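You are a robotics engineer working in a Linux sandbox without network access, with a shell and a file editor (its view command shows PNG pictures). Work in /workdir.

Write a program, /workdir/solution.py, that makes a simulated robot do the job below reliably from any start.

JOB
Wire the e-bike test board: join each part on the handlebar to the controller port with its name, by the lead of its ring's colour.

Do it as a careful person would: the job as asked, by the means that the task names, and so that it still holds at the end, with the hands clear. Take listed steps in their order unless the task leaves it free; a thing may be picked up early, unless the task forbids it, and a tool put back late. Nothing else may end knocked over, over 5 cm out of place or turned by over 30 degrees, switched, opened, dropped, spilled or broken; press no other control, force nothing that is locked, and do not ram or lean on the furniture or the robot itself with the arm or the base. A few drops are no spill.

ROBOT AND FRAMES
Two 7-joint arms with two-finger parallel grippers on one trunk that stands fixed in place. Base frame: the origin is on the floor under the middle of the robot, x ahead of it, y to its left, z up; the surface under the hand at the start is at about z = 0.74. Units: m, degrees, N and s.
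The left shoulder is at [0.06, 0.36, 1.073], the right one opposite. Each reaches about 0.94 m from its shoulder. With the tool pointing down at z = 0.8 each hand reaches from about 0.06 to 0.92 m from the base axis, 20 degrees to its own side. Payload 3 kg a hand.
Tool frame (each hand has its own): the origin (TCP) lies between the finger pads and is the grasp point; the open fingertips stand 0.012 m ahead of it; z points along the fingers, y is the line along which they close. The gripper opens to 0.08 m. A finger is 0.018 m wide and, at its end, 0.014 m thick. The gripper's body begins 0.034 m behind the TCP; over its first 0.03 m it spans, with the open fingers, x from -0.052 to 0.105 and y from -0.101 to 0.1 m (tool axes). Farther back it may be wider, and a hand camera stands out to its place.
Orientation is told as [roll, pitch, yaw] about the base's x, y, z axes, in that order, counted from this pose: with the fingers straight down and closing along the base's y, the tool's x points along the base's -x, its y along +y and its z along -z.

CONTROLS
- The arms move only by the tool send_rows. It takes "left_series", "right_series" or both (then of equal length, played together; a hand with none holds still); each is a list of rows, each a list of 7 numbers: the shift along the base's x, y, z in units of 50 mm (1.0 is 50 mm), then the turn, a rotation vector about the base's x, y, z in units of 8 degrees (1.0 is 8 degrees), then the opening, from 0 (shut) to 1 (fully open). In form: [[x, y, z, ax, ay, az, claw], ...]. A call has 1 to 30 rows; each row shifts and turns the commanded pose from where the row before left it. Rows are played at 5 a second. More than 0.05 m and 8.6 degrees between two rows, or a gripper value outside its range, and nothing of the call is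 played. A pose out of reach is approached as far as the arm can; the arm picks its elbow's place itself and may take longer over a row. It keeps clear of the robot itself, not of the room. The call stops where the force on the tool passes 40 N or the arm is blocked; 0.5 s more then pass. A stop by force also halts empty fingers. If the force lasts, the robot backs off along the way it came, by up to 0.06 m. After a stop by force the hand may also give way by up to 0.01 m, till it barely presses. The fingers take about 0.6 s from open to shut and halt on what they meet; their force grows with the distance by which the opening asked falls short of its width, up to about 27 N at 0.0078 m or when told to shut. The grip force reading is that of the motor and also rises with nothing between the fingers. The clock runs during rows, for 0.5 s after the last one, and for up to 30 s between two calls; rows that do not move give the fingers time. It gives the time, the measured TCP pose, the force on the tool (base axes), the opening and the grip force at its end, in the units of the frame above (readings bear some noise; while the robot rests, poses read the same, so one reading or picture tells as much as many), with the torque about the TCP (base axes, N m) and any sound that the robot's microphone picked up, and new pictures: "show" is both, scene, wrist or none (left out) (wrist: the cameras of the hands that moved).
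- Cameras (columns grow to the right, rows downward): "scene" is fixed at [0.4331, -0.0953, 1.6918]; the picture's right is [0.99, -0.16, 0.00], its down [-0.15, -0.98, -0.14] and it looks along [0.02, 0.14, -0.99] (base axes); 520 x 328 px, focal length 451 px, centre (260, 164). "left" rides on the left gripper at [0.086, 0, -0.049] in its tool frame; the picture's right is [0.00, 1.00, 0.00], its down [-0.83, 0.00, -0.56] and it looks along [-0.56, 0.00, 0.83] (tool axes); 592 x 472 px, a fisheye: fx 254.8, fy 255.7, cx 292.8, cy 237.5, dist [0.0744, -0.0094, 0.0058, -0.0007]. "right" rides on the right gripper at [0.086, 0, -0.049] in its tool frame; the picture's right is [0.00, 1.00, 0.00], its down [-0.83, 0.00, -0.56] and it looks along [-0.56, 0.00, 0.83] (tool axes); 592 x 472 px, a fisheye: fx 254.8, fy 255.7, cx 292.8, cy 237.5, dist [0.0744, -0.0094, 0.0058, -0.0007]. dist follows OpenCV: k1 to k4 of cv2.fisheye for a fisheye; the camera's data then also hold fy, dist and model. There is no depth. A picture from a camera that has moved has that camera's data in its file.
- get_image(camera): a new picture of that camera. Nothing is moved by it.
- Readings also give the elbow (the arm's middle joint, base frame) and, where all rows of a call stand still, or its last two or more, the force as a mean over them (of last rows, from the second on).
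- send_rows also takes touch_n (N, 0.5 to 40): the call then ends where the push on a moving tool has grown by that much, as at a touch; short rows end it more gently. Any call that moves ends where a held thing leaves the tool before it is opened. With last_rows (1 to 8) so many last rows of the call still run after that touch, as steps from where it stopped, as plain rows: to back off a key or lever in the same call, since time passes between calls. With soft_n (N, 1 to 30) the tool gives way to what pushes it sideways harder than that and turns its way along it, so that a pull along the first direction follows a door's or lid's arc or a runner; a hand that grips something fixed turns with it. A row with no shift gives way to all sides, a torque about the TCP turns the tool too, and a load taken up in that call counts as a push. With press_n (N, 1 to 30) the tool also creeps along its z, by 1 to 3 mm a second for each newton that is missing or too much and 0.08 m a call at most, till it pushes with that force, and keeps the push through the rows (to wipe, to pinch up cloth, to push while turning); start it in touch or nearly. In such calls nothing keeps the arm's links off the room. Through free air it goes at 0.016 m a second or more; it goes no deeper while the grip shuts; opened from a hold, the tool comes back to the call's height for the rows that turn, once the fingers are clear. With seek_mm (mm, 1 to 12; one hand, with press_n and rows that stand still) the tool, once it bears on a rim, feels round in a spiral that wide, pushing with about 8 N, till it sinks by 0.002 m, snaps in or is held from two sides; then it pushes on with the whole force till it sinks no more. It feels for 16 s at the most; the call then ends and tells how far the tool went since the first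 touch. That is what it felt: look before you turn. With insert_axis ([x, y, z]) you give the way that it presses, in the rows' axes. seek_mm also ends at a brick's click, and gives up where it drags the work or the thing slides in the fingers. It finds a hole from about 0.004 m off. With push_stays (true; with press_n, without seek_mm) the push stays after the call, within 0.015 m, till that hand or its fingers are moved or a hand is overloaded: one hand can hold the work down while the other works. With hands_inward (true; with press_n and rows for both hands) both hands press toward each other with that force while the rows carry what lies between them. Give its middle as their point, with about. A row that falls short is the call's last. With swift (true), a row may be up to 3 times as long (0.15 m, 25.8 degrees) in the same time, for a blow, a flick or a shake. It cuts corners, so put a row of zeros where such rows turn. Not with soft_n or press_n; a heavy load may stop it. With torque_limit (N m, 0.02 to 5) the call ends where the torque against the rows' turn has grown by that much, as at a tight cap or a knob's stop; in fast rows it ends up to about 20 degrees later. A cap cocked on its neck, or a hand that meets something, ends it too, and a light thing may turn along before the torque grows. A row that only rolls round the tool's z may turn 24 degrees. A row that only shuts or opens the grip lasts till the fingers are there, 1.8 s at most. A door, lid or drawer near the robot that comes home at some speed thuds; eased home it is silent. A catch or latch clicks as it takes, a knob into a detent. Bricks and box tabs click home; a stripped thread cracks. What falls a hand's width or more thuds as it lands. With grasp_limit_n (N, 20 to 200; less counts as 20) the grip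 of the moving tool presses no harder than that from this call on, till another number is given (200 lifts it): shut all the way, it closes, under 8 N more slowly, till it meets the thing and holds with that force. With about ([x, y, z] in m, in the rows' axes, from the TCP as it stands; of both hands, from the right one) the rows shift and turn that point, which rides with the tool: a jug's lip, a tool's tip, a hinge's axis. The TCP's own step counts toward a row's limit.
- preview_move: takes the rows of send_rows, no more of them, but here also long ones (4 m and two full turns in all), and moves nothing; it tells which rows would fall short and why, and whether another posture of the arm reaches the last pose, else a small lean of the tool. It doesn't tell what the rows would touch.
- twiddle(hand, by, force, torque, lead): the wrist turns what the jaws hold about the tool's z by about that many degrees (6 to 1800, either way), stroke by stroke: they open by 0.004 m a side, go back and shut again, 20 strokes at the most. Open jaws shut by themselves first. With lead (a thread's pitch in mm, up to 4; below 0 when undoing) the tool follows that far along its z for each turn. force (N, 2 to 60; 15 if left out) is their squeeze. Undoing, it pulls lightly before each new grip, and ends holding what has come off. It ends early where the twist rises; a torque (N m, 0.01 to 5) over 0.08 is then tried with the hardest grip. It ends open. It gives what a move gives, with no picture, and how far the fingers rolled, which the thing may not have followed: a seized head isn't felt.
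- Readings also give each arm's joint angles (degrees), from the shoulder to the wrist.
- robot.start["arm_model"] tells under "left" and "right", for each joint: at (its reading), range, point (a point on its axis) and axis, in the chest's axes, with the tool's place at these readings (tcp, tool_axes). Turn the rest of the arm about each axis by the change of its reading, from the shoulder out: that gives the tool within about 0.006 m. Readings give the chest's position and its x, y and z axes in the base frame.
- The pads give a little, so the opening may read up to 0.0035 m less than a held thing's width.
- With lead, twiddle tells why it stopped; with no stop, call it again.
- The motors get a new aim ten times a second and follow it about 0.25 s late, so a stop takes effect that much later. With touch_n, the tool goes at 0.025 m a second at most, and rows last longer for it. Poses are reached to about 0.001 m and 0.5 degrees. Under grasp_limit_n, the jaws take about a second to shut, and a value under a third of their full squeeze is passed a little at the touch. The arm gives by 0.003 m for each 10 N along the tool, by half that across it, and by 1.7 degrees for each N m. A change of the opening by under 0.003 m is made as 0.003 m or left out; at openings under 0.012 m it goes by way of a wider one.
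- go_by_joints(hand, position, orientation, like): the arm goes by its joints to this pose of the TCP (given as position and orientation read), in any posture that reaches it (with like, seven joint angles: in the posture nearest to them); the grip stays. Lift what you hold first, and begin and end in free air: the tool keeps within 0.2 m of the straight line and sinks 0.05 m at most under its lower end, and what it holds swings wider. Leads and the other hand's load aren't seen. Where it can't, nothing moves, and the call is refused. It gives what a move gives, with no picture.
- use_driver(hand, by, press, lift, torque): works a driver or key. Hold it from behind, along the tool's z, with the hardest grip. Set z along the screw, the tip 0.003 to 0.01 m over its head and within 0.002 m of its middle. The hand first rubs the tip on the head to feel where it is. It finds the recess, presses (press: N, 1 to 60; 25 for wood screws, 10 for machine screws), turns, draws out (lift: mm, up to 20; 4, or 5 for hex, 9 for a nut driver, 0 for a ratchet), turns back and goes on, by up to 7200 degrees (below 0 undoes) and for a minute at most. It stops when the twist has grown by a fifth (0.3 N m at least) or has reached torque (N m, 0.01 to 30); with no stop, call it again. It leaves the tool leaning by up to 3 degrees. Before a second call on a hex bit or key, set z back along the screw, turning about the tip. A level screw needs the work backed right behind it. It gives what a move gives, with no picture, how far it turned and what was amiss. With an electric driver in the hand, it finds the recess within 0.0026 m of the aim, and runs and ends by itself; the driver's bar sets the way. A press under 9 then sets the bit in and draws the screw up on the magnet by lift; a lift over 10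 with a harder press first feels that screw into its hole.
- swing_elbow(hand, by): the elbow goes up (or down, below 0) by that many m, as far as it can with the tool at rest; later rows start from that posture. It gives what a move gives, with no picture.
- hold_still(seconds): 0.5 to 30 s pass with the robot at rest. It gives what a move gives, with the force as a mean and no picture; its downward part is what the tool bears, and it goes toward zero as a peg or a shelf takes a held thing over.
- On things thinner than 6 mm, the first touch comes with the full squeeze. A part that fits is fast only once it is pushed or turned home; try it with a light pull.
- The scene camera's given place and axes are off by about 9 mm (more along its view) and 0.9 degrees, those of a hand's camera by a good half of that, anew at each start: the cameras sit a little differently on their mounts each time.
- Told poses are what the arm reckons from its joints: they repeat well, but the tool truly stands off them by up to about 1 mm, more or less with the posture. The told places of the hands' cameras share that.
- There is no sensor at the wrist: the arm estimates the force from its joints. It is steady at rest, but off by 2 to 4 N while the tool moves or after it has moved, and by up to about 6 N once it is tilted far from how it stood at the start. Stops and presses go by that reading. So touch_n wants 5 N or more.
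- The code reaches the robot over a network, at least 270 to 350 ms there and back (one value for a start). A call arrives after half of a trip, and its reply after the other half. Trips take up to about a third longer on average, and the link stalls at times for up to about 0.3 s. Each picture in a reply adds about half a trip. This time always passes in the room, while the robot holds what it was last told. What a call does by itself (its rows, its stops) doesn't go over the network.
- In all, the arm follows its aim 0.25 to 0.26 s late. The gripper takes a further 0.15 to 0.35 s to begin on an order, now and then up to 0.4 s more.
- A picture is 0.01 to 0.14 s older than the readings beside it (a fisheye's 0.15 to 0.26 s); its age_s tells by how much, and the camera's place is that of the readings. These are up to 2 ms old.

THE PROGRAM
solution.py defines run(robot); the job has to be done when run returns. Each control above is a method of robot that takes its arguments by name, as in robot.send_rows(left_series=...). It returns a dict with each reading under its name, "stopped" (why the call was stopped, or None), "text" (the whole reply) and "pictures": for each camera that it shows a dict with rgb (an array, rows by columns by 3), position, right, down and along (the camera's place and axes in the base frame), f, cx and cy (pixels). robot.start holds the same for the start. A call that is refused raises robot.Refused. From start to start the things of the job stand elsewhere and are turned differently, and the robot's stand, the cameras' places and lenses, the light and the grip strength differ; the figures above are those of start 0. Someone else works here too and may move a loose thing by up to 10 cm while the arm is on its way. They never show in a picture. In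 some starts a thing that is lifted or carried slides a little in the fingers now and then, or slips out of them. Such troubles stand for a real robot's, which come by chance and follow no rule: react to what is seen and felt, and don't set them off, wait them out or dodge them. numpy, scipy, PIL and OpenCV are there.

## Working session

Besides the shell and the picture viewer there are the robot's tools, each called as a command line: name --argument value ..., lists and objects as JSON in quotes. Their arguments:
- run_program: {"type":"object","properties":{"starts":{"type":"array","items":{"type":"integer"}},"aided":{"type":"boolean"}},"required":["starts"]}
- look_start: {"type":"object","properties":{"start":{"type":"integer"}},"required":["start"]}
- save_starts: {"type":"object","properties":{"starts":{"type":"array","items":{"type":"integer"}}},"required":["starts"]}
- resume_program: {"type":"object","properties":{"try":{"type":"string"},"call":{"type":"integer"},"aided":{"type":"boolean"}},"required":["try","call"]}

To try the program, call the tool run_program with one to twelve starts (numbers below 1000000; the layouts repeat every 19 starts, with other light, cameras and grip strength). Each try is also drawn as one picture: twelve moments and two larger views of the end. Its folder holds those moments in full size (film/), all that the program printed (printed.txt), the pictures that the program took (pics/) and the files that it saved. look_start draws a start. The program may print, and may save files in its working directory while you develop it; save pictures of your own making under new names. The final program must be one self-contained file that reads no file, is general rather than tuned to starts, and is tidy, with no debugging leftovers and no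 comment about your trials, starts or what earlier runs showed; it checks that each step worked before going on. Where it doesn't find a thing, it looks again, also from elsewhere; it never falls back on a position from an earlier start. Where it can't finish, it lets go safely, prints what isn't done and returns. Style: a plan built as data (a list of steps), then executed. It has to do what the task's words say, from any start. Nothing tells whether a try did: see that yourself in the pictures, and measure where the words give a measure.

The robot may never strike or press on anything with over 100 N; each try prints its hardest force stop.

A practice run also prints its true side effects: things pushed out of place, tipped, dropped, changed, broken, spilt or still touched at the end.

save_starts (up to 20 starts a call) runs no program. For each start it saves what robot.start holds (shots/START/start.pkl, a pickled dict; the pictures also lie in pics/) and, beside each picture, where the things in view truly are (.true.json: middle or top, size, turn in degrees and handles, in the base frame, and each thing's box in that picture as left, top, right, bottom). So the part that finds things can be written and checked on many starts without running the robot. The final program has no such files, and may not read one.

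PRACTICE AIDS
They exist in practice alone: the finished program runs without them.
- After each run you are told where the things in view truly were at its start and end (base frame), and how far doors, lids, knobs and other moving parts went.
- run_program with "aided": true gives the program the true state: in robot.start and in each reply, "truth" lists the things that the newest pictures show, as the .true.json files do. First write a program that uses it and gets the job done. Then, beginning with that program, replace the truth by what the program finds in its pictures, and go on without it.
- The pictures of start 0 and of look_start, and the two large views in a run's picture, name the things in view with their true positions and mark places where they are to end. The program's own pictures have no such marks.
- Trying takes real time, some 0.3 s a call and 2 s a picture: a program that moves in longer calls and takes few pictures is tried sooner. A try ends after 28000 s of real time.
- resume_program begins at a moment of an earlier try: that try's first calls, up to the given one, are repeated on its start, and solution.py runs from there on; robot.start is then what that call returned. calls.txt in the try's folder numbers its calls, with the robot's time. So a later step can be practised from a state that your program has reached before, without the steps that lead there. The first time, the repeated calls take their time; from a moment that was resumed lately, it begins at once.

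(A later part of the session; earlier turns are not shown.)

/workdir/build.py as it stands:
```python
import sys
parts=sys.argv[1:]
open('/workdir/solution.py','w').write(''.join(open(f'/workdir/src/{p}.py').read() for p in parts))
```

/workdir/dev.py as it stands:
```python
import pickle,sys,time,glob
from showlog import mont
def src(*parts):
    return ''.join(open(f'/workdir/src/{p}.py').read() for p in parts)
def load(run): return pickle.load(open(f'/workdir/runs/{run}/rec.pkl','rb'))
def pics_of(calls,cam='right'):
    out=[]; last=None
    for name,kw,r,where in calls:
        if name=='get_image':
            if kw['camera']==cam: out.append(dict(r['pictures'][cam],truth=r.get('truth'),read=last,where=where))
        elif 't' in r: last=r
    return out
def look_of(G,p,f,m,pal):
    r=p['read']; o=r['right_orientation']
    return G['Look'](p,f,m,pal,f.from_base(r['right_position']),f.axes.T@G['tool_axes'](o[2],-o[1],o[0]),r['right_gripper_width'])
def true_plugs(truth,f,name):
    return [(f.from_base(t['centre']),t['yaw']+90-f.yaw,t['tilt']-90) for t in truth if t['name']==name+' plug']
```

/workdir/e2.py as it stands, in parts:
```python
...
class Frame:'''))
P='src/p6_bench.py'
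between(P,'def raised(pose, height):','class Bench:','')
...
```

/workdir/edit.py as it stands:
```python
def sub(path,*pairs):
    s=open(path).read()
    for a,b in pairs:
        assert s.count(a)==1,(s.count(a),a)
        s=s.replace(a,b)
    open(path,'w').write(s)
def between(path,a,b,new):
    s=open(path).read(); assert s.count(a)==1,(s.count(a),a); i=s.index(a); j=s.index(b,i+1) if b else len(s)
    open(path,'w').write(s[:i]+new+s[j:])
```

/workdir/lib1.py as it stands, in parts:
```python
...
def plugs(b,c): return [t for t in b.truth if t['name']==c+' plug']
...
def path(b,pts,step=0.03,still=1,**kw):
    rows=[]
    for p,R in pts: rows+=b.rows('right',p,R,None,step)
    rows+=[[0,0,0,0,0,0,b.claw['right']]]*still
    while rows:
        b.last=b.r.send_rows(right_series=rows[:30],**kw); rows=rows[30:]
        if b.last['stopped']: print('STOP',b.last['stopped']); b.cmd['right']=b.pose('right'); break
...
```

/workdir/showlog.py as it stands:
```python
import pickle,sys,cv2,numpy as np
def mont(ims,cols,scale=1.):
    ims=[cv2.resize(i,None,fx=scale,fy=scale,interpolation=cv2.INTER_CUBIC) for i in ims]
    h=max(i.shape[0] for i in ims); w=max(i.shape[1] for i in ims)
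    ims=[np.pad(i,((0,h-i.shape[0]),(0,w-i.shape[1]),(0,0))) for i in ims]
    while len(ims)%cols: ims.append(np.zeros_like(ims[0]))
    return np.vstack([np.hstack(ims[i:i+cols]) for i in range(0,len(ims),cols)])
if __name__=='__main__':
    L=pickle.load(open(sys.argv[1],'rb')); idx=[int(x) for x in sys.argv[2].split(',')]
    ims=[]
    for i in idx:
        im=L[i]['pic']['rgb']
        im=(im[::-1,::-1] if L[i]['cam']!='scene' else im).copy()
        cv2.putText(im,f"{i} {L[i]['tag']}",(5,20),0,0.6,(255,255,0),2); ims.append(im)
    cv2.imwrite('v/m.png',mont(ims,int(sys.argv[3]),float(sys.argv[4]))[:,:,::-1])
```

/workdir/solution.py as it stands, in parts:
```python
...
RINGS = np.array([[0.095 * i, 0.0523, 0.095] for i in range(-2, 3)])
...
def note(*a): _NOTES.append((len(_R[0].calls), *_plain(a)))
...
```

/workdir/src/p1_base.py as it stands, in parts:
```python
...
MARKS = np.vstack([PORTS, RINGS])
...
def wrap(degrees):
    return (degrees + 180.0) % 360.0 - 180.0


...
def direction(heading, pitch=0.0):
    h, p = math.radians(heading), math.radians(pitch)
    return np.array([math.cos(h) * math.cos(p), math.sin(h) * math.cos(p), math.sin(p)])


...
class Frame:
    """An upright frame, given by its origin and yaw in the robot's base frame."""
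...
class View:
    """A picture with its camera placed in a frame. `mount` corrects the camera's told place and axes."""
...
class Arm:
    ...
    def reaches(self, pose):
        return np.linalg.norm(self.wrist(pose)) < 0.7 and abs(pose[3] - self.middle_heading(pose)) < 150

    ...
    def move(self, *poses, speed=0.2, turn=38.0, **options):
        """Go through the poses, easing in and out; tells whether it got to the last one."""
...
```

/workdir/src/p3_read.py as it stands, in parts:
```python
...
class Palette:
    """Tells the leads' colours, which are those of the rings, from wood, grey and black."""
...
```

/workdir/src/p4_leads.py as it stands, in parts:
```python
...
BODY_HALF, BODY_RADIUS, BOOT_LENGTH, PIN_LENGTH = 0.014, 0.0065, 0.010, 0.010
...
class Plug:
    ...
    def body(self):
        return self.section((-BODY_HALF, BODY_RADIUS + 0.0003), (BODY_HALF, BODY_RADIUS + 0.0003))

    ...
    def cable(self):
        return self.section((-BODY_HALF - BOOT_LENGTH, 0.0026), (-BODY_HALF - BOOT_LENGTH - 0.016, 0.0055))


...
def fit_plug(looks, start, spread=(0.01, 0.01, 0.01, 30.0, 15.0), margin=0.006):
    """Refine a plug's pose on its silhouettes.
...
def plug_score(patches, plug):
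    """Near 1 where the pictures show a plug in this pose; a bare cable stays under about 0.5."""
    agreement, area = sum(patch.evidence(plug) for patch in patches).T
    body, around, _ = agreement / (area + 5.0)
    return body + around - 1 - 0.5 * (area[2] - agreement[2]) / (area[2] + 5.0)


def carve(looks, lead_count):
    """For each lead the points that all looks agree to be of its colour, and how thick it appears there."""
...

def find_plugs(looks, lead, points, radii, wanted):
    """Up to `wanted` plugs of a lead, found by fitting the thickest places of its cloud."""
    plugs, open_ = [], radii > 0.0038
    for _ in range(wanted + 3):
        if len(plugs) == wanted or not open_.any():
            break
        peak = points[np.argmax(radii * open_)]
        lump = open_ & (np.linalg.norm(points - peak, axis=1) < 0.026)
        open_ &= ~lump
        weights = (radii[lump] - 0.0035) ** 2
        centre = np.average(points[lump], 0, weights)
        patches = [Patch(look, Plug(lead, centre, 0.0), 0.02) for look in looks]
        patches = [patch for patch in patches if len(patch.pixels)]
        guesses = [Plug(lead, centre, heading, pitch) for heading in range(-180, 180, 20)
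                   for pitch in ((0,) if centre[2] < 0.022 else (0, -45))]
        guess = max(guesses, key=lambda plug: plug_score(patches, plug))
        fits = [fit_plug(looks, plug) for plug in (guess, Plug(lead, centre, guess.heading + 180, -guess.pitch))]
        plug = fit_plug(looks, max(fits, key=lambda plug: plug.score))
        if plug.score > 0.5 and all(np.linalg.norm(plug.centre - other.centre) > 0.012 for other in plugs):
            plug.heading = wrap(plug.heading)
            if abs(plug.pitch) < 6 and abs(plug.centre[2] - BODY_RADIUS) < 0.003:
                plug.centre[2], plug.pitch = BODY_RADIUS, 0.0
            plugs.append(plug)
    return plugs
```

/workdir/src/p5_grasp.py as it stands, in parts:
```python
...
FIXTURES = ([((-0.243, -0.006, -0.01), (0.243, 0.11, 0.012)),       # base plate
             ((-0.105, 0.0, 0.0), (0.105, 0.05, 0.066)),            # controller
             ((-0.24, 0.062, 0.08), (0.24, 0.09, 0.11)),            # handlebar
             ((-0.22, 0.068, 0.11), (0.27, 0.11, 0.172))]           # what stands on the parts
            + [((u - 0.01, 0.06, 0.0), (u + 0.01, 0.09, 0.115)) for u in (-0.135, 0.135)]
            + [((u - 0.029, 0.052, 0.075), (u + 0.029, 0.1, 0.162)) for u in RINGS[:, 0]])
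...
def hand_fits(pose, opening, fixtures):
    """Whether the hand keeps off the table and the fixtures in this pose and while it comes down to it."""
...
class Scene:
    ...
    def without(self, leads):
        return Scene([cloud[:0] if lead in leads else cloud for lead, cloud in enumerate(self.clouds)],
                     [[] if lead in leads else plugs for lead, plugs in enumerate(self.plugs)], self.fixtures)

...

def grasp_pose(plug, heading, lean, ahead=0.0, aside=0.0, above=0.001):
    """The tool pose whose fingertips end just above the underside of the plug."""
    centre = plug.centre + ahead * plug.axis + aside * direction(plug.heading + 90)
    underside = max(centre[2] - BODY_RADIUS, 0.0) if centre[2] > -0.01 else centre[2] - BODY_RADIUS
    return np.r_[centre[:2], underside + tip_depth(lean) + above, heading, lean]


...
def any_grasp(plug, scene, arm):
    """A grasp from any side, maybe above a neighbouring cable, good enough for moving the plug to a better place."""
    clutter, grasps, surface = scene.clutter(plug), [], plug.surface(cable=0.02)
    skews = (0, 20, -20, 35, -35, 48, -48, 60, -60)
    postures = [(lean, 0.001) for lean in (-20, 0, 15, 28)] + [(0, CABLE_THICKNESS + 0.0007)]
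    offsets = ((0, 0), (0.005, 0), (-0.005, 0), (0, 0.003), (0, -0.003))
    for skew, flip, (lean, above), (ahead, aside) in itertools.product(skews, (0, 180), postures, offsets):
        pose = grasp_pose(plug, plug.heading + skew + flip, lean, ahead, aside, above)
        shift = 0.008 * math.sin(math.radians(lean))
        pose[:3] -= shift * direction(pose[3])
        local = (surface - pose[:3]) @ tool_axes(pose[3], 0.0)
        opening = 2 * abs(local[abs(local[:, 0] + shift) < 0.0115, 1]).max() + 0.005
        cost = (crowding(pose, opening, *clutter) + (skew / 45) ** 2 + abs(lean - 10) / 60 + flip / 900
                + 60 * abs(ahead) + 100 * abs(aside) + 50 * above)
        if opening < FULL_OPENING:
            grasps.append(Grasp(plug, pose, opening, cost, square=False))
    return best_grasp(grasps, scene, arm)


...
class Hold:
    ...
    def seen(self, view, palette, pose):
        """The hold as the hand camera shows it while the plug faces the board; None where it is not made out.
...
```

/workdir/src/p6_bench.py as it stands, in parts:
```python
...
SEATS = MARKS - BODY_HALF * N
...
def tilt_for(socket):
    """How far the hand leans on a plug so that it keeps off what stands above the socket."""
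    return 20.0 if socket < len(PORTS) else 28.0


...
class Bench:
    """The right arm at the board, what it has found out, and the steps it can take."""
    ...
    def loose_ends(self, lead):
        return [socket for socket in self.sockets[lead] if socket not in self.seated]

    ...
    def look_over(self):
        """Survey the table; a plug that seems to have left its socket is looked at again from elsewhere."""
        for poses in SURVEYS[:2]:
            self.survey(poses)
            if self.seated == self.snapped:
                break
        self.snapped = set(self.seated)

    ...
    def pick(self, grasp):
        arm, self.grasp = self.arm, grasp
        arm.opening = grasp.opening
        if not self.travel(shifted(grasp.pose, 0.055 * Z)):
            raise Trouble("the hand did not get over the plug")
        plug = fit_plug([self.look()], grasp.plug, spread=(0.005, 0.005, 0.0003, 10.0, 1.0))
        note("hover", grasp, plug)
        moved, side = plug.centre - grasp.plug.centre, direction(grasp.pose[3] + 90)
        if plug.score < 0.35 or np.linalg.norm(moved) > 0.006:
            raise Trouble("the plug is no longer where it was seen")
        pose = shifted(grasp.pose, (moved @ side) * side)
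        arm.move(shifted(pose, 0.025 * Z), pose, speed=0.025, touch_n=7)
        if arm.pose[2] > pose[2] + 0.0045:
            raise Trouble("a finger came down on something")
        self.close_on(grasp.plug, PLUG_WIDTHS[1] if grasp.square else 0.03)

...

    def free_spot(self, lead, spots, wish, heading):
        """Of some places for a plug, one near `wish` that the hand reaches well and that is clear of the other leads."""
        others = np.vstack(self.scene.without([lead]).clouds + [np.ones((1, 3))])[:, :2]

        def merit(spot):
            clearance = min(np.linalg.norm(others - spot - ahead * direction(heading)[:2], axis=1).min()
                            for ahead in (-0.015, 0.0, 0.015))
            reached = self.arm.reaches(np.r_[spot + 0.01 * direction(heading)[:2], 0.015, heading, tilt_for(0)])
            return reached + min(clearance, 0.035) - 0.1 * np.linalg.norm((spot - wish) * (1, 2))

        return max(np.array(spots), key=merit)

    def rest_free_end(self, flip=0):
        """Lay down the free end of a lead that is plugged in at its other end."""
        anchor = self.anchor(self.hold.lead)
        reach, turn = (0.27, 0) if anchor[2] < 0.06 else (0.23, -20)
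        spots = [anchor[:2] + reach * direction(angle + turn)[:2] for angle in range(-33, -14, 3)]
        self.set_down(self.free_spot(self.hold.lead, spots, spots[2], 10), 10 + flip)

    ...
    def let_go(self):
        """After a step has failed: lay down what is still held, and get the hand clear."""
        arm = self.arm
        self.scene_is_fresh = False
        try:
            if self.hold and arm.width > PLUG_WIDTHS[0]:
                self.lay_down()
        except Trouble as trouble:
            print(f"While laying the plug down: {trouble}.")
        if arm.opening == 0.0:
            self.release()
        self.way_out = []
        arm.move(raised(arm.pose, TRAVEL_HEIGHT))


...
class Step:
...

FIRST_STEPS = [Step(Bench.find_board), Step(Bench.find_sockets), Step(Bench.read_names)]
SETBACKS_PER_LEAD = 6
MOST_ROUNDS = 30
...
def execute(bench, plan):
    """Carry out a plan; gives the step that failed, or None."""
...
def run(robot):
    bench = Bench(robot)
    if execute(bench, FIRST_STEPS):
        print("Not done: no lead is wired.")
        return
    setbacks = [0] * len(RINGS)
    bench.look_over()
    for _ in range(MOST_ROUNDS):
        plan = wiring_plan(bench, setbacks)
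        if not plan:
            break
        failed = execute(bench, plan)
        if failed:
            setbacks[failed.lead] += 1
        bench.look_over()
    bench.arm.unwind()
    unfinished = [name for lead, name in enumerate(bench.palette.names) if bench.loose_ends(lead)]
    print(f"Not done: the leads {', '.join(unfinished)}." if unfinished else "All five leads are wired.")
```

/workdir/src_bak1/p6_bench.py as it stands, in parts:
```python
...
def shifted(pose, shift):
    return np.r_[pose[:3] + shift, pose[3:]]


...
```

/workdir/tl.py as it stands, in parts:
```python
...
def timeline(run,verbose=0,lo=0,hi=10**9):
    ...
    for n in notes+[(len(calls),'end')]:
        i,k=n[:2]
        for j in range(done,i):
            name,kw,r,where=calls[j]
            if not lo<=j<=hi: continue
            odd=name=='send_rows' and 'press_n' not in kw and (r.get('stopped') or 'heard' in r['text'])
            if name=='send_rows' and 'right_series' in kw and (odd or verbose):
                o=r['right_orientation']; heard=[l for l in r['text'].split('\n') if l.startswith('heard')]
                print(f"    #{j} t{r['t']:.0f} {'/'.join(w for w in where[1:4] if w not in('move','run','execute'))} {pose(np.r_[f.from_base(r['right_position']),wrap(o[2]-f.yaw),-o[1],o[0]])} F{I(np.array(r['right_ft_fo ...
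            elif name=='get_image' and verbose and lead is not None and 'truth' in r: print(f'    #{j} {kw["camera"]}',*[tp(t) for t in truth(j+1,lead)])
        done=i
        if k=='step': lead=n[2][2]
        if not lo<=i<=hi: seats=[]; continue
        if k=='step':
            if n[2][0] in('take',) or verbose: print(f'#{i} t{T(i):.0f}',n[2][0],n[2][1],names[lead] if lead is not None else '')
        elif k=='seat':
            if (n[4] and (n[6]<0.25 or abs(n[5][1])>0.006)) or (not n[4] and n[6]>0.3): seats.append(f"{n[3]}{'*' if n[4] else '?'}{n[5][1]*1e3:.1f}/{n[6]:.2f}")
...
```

```bash
cd /workdir && python - <<'E'
from edit import *
between('src/p4_leads.py','        fits = [fit_plug(looks, plug) for plug in (guess',None,'''        fits = [on_table(looks, fit_plug(looks, plug))
                for plug in (guess, Plug(lead, centre, guess.heading + 180, -guess.pitch))]
        plug = on_table(looks, fit_plug(looks, max(fits, key=lambda plug: plug.score)))
        if plug.score > 0.5 and all(np.linalg.norm(plug.centre - other.centre) > 0.012 for other in plugs):
            plug.heading = wrap(plug.heading)
            plugs.append(plug)
    return plugs
''')
sub('src/p4_leads.py',('def find_plugs(','''def on_table(looks, plug):
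    """A plug that seems to lie about flat, or to reach into the table, is fitted again as lying on it."""
    underside = plug.body()[:, 2].min()
    if underside > 0.0025 or (underside > -0.0015 and abs(plug.pitch) > 6):
        return plug
    flat = fit_plug(looks, Plug(plug.lead, np.r_[plug.centre[:2], BODY_RADIUS], plug.heading),
                    spread=(0.01, 0.01, 0.0002, 30.0, 0.5))
    return Plug(flat.lead, np.r_[flat.centre[:2], BODY_RADIUS], flat.heading, 0.0, flat.score)


def find_plugs('''))
E
cat > t_surv.py <<'E'
from dev import *
import numpy as np, os
from multiprocessing import Pool
G={}; exec(src('p1_base','p2_board','p3_read','p4_leads','p5_grasp'),G); globals().update({k:G[k] for k in ('Frame','View','Palette','wrap','carve','find_plugs','MARKS','N')})
names=['orange','yellow','green','blue','red']
def I(v): return '('+','.join(f'{x:.0f}' for x in v)+')'
def one(run):
    st,calls,notes=load(run); out=[]; pal=None
    for n in notes:
        if n[1]!='scene': continue
        i=n[0]; f=Frame(*n[3]); m=n[4]; ps=pics_of(calls[:i])
        if pal is None: pal=Palette([View(p,f,m) for p in ps if 'read_names' in p['where']])
        ps=ps[-3:]; looks=[look_of(G,p,f,m,pal) for p in ps]
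        for lead,(pts,rad) in enumerate(carve(looks,5)):
            ts=[t for p in ps for t in true_plugs(p['truth'],f,names[lead])]
            ts=[t for k,t in enumerate(ts) if all(np.linalg.norm(t[0]-o[0])>0.004 for o in ts[:k])]
            seat=[t for t in ts if np.linalg.norm(MARKS-0.014*N-t[0],axis=1).min()<0.004]
            for t in seat: rad=rad*(np.linalg.norm(pts-t[0],axis=1)>0.022)
            found=find_plugs(looks,lead,pts,rad,2-len(seat))
            out.append((run,i,lead,[(p.centre,p.heading,p.pitch,p.score) for p in found],[t for t in ts if not any(t is s for s in seat)],len(n[2]['plugs'][lead])))
    return out
if __name__=='__main__':
    runs=sorted(os.path.basename(p) for a in sys.argv[1:] for p in glob.glob(f'runs/{a}*'))
    rows=sum(Pool(min(8,os.cpu_count())).map(one,runs),[]); pickle.dump(rows,open('surv.pkl','wb')); seen=set(); errs=[]; miss=0
    for run,i,lead,found,ts,before in rows:
        if len(found)<before: print('fewer',run,i,names[lead])
        miss+=len([t for t in ts if t[0][2]>-0.01])-len(found)
        for c,h,p,s in found:
            t=min(ts,key=lambda t:np.linalg.norm(t[0]-c)); d=np.linalg.norm(t[0]-c)*1e3; e=abs(wrap(h-t[1])); errs.append((d,min(e,180-e),s))
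            key=(run,lead,tuple((t[0]*200).round()))
            if (d>3.5 or 8<e<172 or abs(abs(p)-abs(t[2]))>8 or (e>172 and not (names[lead]=='blue' and run[-3:] in('201','202')))) and key not in seen:
                seen.add(key); print(run[4:],i,names[lead],I(np.r_[c*1e3,h,p]),'%.2f'%s,I(np.r_[t[0]*1e3,wrap(t[1]),t[2]]),'d%.0f h%.0f'%(d,e))
    errs=np.array(errs); print(len(errs),'missed',miss,errs.mean(0),np.percentile(errs,99,0),np.histogram(errs[:,2],np.arange(0.5,1.01,0.05))[0])
E
nproc; time OMP_NUM_THREADS=1 python t_surv.py 039 046
```

```text
2
start106 180 red (-68,-99,6,-173,0) 0.91 (-71,-98,7,-172,0) d4 h1
start109 193 yellow (300,-116,6,-3,0) 0.79 (301,-118,6,7,0) d2 h10
fewer 039_start98 361 red
fewer 039_start98 409 red
start99 19 green (-187,-199,6,-179,0) 0.87 (-190,-200,5,-180,0) d4 h1
start99 19 blue (-196,-118,6,-180,0) 0.85 (-199,-118,5,-180,0) d4 h0
start99 48 yellow (-204,-54,6,-168,0) 0.86 (-207,-55,6,-167,0) d4 h1
fewer 046_start200 231 orange
start201 180 blue (34,-32,14,-173,-33) 0.87 (34,-33,15,20,-32) d1 h167
start203 86 blue (-184,-121,6,179,0) 0.66 (-188,-121,7,179,0) d4 h1
start203 123 yellow (-181,-47,6,177,0) 0.76 (-185,-48,6,179,0) d4 h2
start207 19 orange (-131,-162,6,-178,0) 0.80 (-135,-162,6,-179,0) d4 h0
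start207 19 yellow (-171,-30,6,178,0) 0.82 (-175,-29,6,178,0) d4 h0
start207 19 blue (-197,-140,6,-179,0) 0.84 (-200,-140,6,-179,0) d4 h0
start207 261 red (-142,-95,6,-178,0) 0.88 (-146,-95,7,-177,0) d4 h1
fewer 046_start210 179 blue
1554 missed 11 [1.59522776 0.68511161 0.79998413] [3.55272538 2.12029326 0.90229751] [  5   9  29  74 154 370 609 284  20   0]
real	8m23.430s
user	15m33.987s
sys	0m9.025s
```

```bash
cd /workdir && cat > t_surv2.py <<'E'
from t_surv import *
import cv2
ims=[]
for run,i,lead in [('039_start98',361,4),('046_start200',231,0),('046_start210',179,3)]:
    st,calls,notes=load(run); n=[n for n in notes if n[1]=='scene' and n[0]==i][0]
    f=Frame(*n[3]); m=n[4]; ps=pics_of(calls[:i]); pal=Palette([View(p,f,m) for p in ps if 'read_names' in p['where']])
    ps=ps[-3:]; looks=[look_of(G,p,f,m,pal) for p in ps]
    pts,rad=carve(looks,5)[lead]
    orig=G['on_table']
    def spy(looks,p):
        q=orig(looks,p); print('   ',I(np.r_[p.centre*1e3,p.heading,p.pitch]),'%.2f'%p.score,'->',I(np.r_[q.centre*1e3,q.heading,q.pitch]),'%.2f'%q.score); return q
    G['on_table']=spy
    print(run,[I(np.r_[t[0]*1e3,wrap(t[1]),t[2]]) for t in G['true_plugs'](ps[0]['truth'],f,names[lead])] if 0 else [I(np.r_[t[0]*1e3,wrap(t[1]),t[2]]) for p in ps[:2] for t in true_plugs(p['truth'],f,names[lead])])
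    find_plugs(looks,lead,pts,rad,2); G['on_table']=orig
    ims+=[p['rgb'][::-1,::-1] for p in ps]
cv2.imwrite('v/m.png',mont(ims,3,0.85)[:,:,::-1])
E
python t_surv2.py
```

```text
039_start98 ['(11,-54,7,160,0)', '(358,-113,7,7,0)', '(11,-54,7,160,0)', '(358,-113,7,7,0)']
    (357,-113,6,7,-3) 0.64 -> (356,-113,6,7,0) 0.62
    (360,-113,7,189,21) 0.81 -> (358,-113,6,189,0) 0.25
    (357,-113,6,7,-3) 0.64 -> (357,-113,6,7,0) 0.62
    (11,-55,7,165,13) 0.51 -> (12,-55,6,160,0) 0.47
    (11,-55,6,339,6) 0.27 -> (11,-55,6,340,0) 0.27
    (11,-55,7,165,13) 0.51 -> (12,-55,6,160,0) 0.47
046_start200 ['(110,-149,7,-178,0)', '(465,-143,7,-2,0)', '(110,-149,7,-178,0)', '(465,-143,7,-2,0)']
    (110,-149,6,-176,7) 0.66 -> (110,-149,6,-177,0) 0.63
    (109,-149,5,3,3) 0.31 -> (109,-149,6,3,0) 0.32
    (110,-149,6,-176,7) 0.66 -> (110,-149,6,-177,0) 0.63
    (464,-142,4,-1,-6) 0.52 -> (462,-143,6,-2,0) 0.48
    (466,-142,4,183,22) 0.61 -> (463,-143,6,179,0) 0.11
    (464,-142,3,-1,-6) 0.53 -> (462,-143,6,-2,0) 0.48
046_start210 ['(-198,-117,6,180,0)', '(158,-117,7,-0,0)', '(-198,-117,6,180,0)', '(158,-117,7,-0,0)']
    (157,-117,5,1,1) 0.79 -> (157,-117,6,1,0) 0.77
    (157,-117,7,184,24) 0.42 -> (158,-117,6,181,0) 0.36
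    (157,-117,5,1,0) 0.79 -> (157,-117,6,1,0) 0.77
    (-196,-117,5,-182,-8) 0.53 -> (-196,-118,6,-181,0) 0.50
    (-199,-117,6,-8,26) 0.24 -> (-198,-118,6,-6,0) 0.04
    (-196,-118,5,-181,-8) 0.52 -> (-196,-118,6,-181,0) 0.50
```

View /workdir/v/m.png

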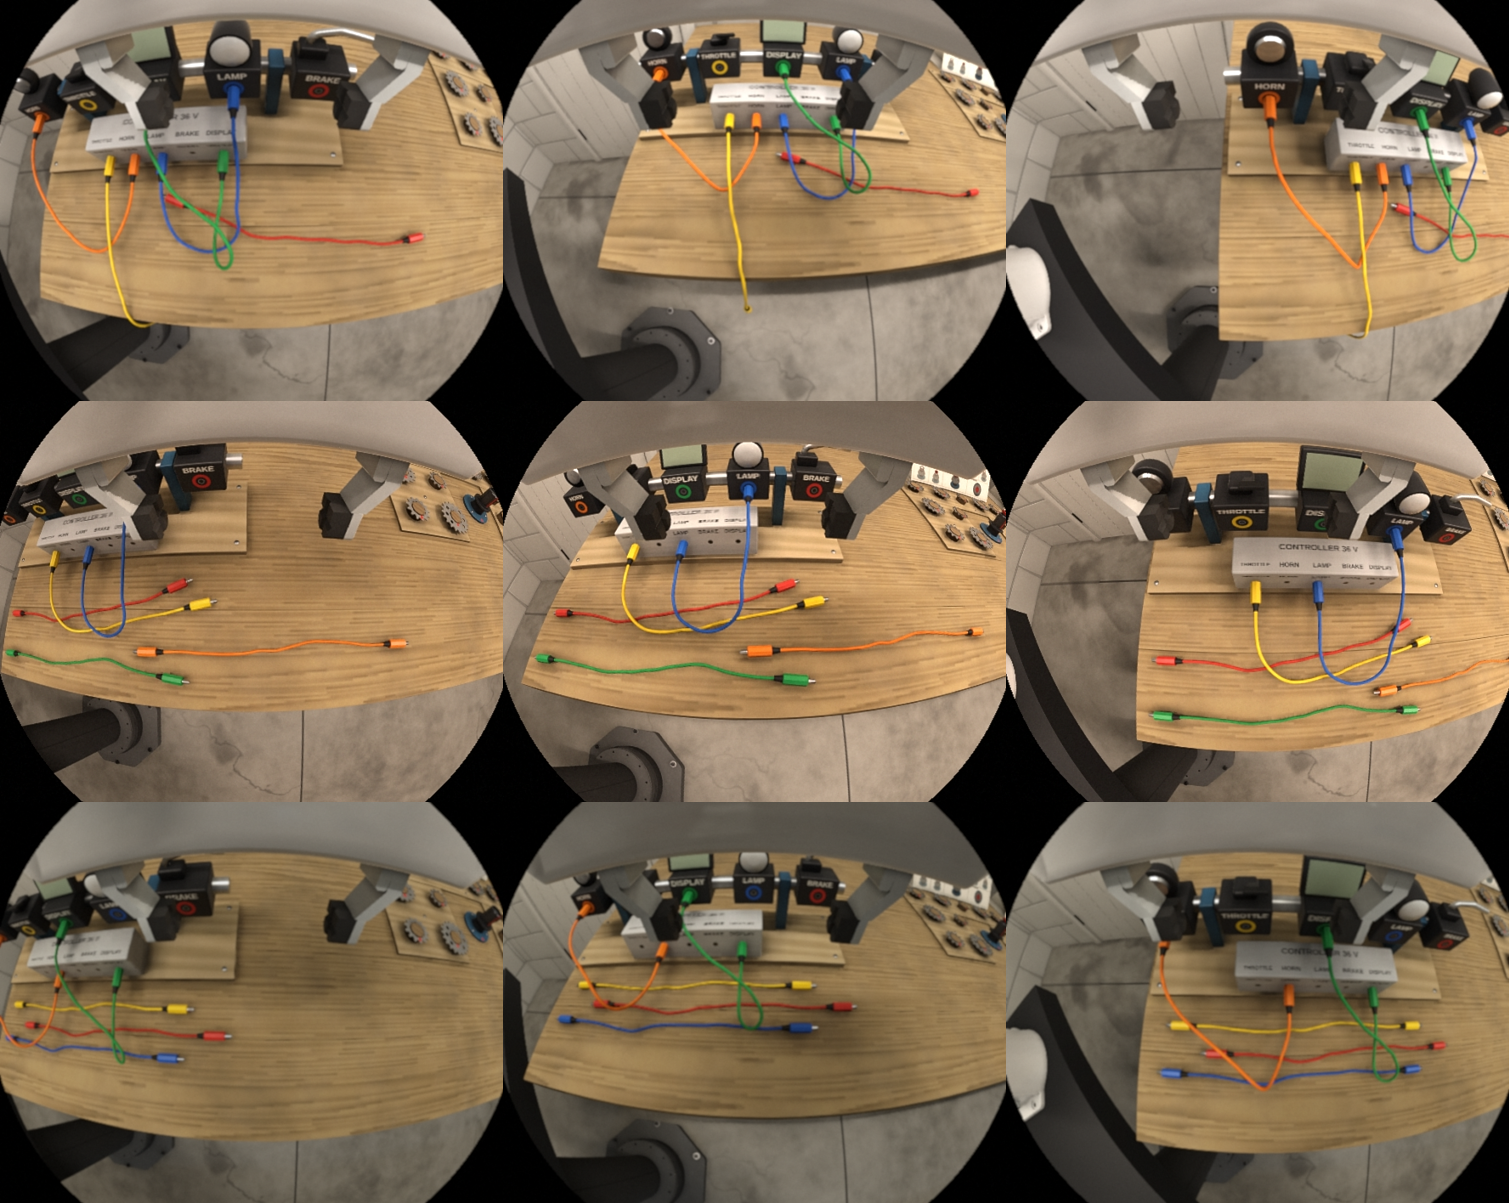

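```bash
cd /workdir && python - <<'E'
from edit import *
sub('src/p4_leads.py',('if plug.score > 0.5 and all(','if plug.score > 0.45 and all('),('a bare cable stays under about 0.5.','low for a bare cable.'))
sub('src/p5_grasp.py',('above=0.001):','above=0.0012):'),('[(lean, 0.001) for','[(lean, 0.0012) for'))
sub('src/p6_bench.py',
('''        arm.move(shifted(pose, 0.025 * Z), pose, speed=0.025, touch_n=7)
        if arm.pose[2] > pose[2] + 0.0045:
''','''        near = shifted(pose, 0.004 * Z)
        if arm.move(shifted(pose, 0.025 * Z), near, speed=0.025, touch_n=7):
            arm.move(shifted(pose, np.clip(near[2] - arm.pose[2], -0.0015, 0.0015) * Z), speed=0.006, touch_n=7)
        if arm.pose[2] > pose[2] + 0.0045:
'''))
between('src/p6_bench.py','    def free_spot(','    def rest_free_end(','''    def free_spot(self, lead, spots, wish, heading):
        """Of some places for a plug, a new one near `wish` where the hand can take it and the other leads keep off."""
        others = np.vstack(self.scene.without([lead]).clouds + [np.ones((1, 3))])[:, :2]
        tilt, forward = tilt_for(self.loose_ends(lead)[0]), direction(heading)

        def merit(spot):
            pose = grasp_pose(Plug(lead, np.r_[spot, BODY_RADIUS], heading), heading, tilt, ahead=-0.006)
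            takeable = (self.arm.reaches(shifted(pose, 0.016 * forward))
                        and hand_fits(shifted(pose, 0.006 * N), 0.022, self.scene.fixtures))
            clearance = min(np.linalg.norm(others - spot - ahead * forward[:2], axis=1).min()
                            for ahead in (-0.015, 0.0, 0.015))
            is_new = np.linalg.norm(spot - self.grasp.plug.centre[:2]) > 0.01
            return takeable + 0.02 * is_new + min(clearance, 0.035) - 0.1 * np.linalg.norm((spot - wish) * (1, 2))

        return max(np.array(spots), key=merit)

''')
E
cat > t_spot.py <<'E'
from dev import *
import numpy as np
exec(src('p1_base','p2_board','p3_read','p4_leads','p5_grasp','p6_bench'))
def fits(spot,heading,tilt):
    pose = grasp_pose(Plug(0, np.r_[spot, BODY_RADIUS], heading), heading, tilt, ahead=-0.006)
    return hand_fits(shifted(pose, 0.006 * N), 0.022, FIXTURES)
for s in range(10):
    a=SEATS[s]; reach,turn=(0.27,0) if s<5 else (0.23,-20)
    print(s,[int(fits(a[:2]+reach*direction(x+turn)[:2],10,tilt_for(5 if s<5 else 0))) for x in range(-33,-14,3)])
for n in np.arange(-0.1,-0.165,-0.01):
    print('%.2f'%n,[int(fits((u,n),0,20)) for u in np.arange(0.24,0.37,0.02)],[int(fits((u,n),180,20)) for u in np.arange(-0.21,-0.09,0.02)],[int(fits((u,n),175,20)) for u in np.arange(-0.12,-0.06,0.01)])
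E
python t_spot.py
```

```text
0 [1, 1, 1, 1, 1, 0, 0]
1 [1, 1, 1, 1, 1, 1, 1]
2 [1, 1, 1, 1, 1, 1, 1]
3 [1, 1, 1, 1, 1, 1, 1]
4 [1, 1, 1, 1, 1, 1, 1]
5 [1, 1, 1, 1, 1, 0, 0]
6 [1, 1, 1, 1, 1, 0, 0]
7 [1, 1, 1, 1, 1, 1, 1]
8 [1, 1, 1, 1, 1, 1, 1]
9 [1, 1, 1, 1, 1, 1, 1]
-0.10 [1, 1, 1, 1, 1, 1, 1] [1, 1, 1, 0, 0, 0] [0, 0, 0, 0, 0, 0]
-0.11 [1, 1, 1, 1, 1, 1, 1] [1, 1, 1, 0, 0, 0] [0, 0, 0, 0, 0, 0]
-0.12 [1, 1, 1, 1, 1, 1, 1] [1, 1, 1, 1, 1, 1] [1, 1, 1, 1, 1, 1]
-0.13 [1, 1, 1, 1, 1, 1, 1] [1, 1, 1, 1, 1, 1] [1, 1, 1, 1, 1, 1]
-0.14 [1, 1, 1, 1, 1, 1, 1] [1, 1, 1, 1, 1, 1] [1, 1, 1, 1, 1, 1]
-0.15 [1, 1, 1, 1, 1, 1, 1] [1, 1, 1, 1, 1, 1] [1, 1, 1, 1, 1, 1]
-0.16 [1, 1, 1, 1, 1, 1, 1] [1, 1, 1, 1, 1, 1] [1, 1, 1, 1, 1, 1]
```

```bash
cd /workdir && python tl.py 046_start202 0 160 270 | cut -c1-170; grep -c "" /dev/null; for s in 200 201 202 203 204 205 206 207 208 209 210 211; do python tl.py 046_start$s | grep -B1 " NO " | cut -c1-120 | sed "s/^/$s/"; done
```

```text
  #168 sv 20022  found (-113,-162,6,-177,0)0.72 (242,-150,6,4,0)0.83 true (-114,-161,7,-178,0) (242,-150,6,4,0)
  #170 hover sq (236,-150,15,4,20) o22 c0.1 fit (243,-151,6,4,-1)0.84 true (242,-150,6,4,0)
  #181 hold (5.3,8.3,p0) seen (8.7,p0) true (-0.3,4.7,8.7) p0
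  t4.9  #184 seek 1 end-want (0.1,0.3,-0.3) SNAP 2s
#188 t434 take (0, 28.0) orange
  #196 sv 10022  found (218,-132,6,13,0)0.84 true (218,-131,7,13,0)
  #198 hover sq (213,-134,16,13,28) o20 c0.9 fit (219,-132,6,14,0)0.91 true (218,-131,7,13,0)
    #198 t458 send/pick (213,-133,19,13,28,-0) F(3,1,2) w19.8  the force on the tool changed by as much as  
  #212 sv 10022  found (194,-149,6,13,0)0.86 true (194,-149,6,13,0)
  #214 hover sq (189,-150,16,13,28) o22 c0.0 fit (195,-149,6,13,-1)0.88 true (194,-149,6,13,0)
    #215 t492 send/grip/close_on (189,-151,15,13,28,-0) F(3,1,0) w12.2  the force on the tool passed its limit at 40 
  #220 hold (5.5,8.8,p0) seen (13.5,p4) true (-0.6,6.7,13.2) p3
  #234 sv 10022  found (187,-163,6,13,0)0.86 true (187,-163,7,14,0)
#234 t529 take (0, 28.0) orange
  #236 hover sq (181,-164,16,13,28) o22 c0.0 fit (188,-163,6,14,-1)0.90 true (187,-163,7,14,0)
  #242 hold (8.5,10.4,p0) seen (10.2,p0) true (-0.1,9.0,9.8) p0
  t4.9  #245 seek 5 end-want (-0.3,0.4,0.9) SNAP 2s
#249 t571 take (3, 20.0) blue
  #257 sv 00022  found (146,-49,6,27,0)0.81 (-187,-24,6,152,0)0.68 true (-188,-24,7,152,0) (145,-49,7,27,0)
  #259 hover pinch (147,-52,13,-8,0) o37 c2.4 fit (146,-50,6,26,-1)0.83 true (145,-49,7,27,0)
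0
202  #92 hold (12.2,9.7,p0) seen (9.7,p2) true (-0.1,12.0,10.0) p0
202  t3.8  #95 seek 6 end-want (-0.1,-2.1,-2.3) NO 2s
202--
202  #326 hold (6.0,8.8,p0) seen (8.8,p4) true (0.1,5.7,7.9) p4
202  t5.4  #329 seek 8 end-want (-0.1,-3.1,0.6) NO 1s
```

```bash
cd /workdir && python tl.py 046_start202 1 326 340 | cut -c1-170; python - <<'E'
from dev import *
st,calls,notes=load('046_start202')
t=calls[328][2]['text']; print(calls[328][1].keys(), t[t.index('right_position'):][:260], t[t.index('stops so'):])
E
```

```text
  #326 hold (6.0,8.8,p0) seen (8.8,p4) true (0.1,5.7,7.9) p4
    #326 t746 send/carry (94,17,103,90,24,0) F(1,2,0) w12.2  
    #327 t749 push/push_home/plug_in (94,28,104,90,24,0) F(-1,-11,3) w12.2  
  t5.4    #328 t750 push/push_home/plug_in (94,31,103,90,24,0) F(1,1,-0) w12.2  the force on the tool passed its limit at 40 
  #329 seek 8 end-want (-0.1,-3.1,0.6) NO 1s
    #329 t752 send/withdraw (94,14,104,90,24,0) F(2,1,1) w12.2  
    #330 t754 send/carry (95,10,121,90,24,0) F(2,1,0) w12.2  
    #331 right (95,14,112,90,0) (-1,-14,39,90,2)
  #332 hold (5.3,8.8,p0) seen (8.8,p0) true (-0.2,4.6,8.8) p0
    #332 t756 send/carry (94,19,102,90,24,0) F(0,1,1) w12.2  
    #333 t759 push/push_home/plug_in (95,28,103,90,24,0) F(-0,-9,2) w12.2  
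  t5.5    #334 t761 push/push_home/plug_in (95,32,103,90,25,0) F(-2,-23,5) w12.2  ['heard: snap']
  #335 seek 8 end-want (0.3,-1.6,0.1) SNAP 2s
    #335 t764 send/grip/release (95,32,103,90,25,0) F(1,1,2) w19.8  
    #336 t766 send/withdraw (94,31,120,90,24,-0) F(2,1,0) w19.8  
    #337 t767 send/withdraw (94,31,120,90,24,-0) F(2,1,-0) w19.8  
    #338 t768 send/leave_seated (94,-1,148,90,28,-0) F(1,0,1) w19.8  
#339 t768 take (4, 20.0) red
    #339 t770 send/survey (95,-1,201,91,28,-0) F(2,1,0) w19.8  
    #340 t772 send/unwind (207,-84,301,90,-0,0) F(-0,-0,-0) w79.4  
dict_keys(['right_series', 'press_n', 'insert_axis']) right_position: [0.6611, 0.0107, 0.8434]
right_orientation: [0.1, -24.0, 44.7]
right_ft_force: [1.0, -0.2, -0.1]
right_mean force: [-10.74, -9.47, 3.81]
right_torque: [0.2, 0.04, 0.19]
right_gripper_width: 0.0122
right_gripper_force: 26.7
right_joint angles: [ stops so far: 2, the hardest at 40 N
stopped in row 3 (right hand): the force on the tool passed its limit at 40 N (the readings are from after the stop); the commanded pose is now the measured one
```

```bash
cd /workdir && python - <<'E'
from edit import *
sub('src/p6_bench.py',
('''        except Trouble as trouble:
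            print(f"While laying''','''        except (Trouble, self.robot.Refused) as trouble:
            print(f"While laying'''),
('''FIRST_STEPS = [Step(Bench.find_board), Step(Bench.find_sockets), Step(Bench.read_names)]
''','''LOOK_OVER = Step(Bench.look_over)
FIRST_STEPS = [Step(Bench.find_board), Step(Bench.find_sockets), Step(Bench.read_names), LOOK_OVER]
'''),
('''    setbacks = [0] * len(RINGS)
    bench.look_over()
''','''    setbacks = [0] * len(RINGS)
'''),
('''            setbacks[failed.lead] += 1
        bench.look_over()
''','''            setbacks[failed.lead] += 1
        execute(bench, [LOOK_OVER])
'''))
E
cat > final.py <<'E'
import re
parts='p1_base p2_board p3_read p4_leads p5_grasp p6_bench'.split()
s=''.join(open(f'/workdir/src/{p}.py').read() for p in parts)
s=''.join(l for l in s.splitlines(True) if not re.match(r'\s*note\(',l))
assert 'note(' not in s
open('/workdir/solution.py','w').write(s)
E
python final.py; python -m pyflakes solution.py 2>&1 | head; awk 'length>120{print FILENAME": "FNR": "length}' solution.py; wc -l solution.py
python build.py p1_base p2_board p3_read p4_leads p5_grasp p6_bench dev_rec
```

```text
python3.13: No module named pyflakes
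solution.py: 205: 123
solution.py: 305: 121
solution.py: 323: 121
solution.py: 511: 126
solution.py: 732: 123
solution.py: 1028: 121
solution.py: 1046: 127
solution.py: 1133: 122
solution.py: 1164: 121
solution.py: 1176: 122
solution.py: 1364: 125
1396 solution.py
```

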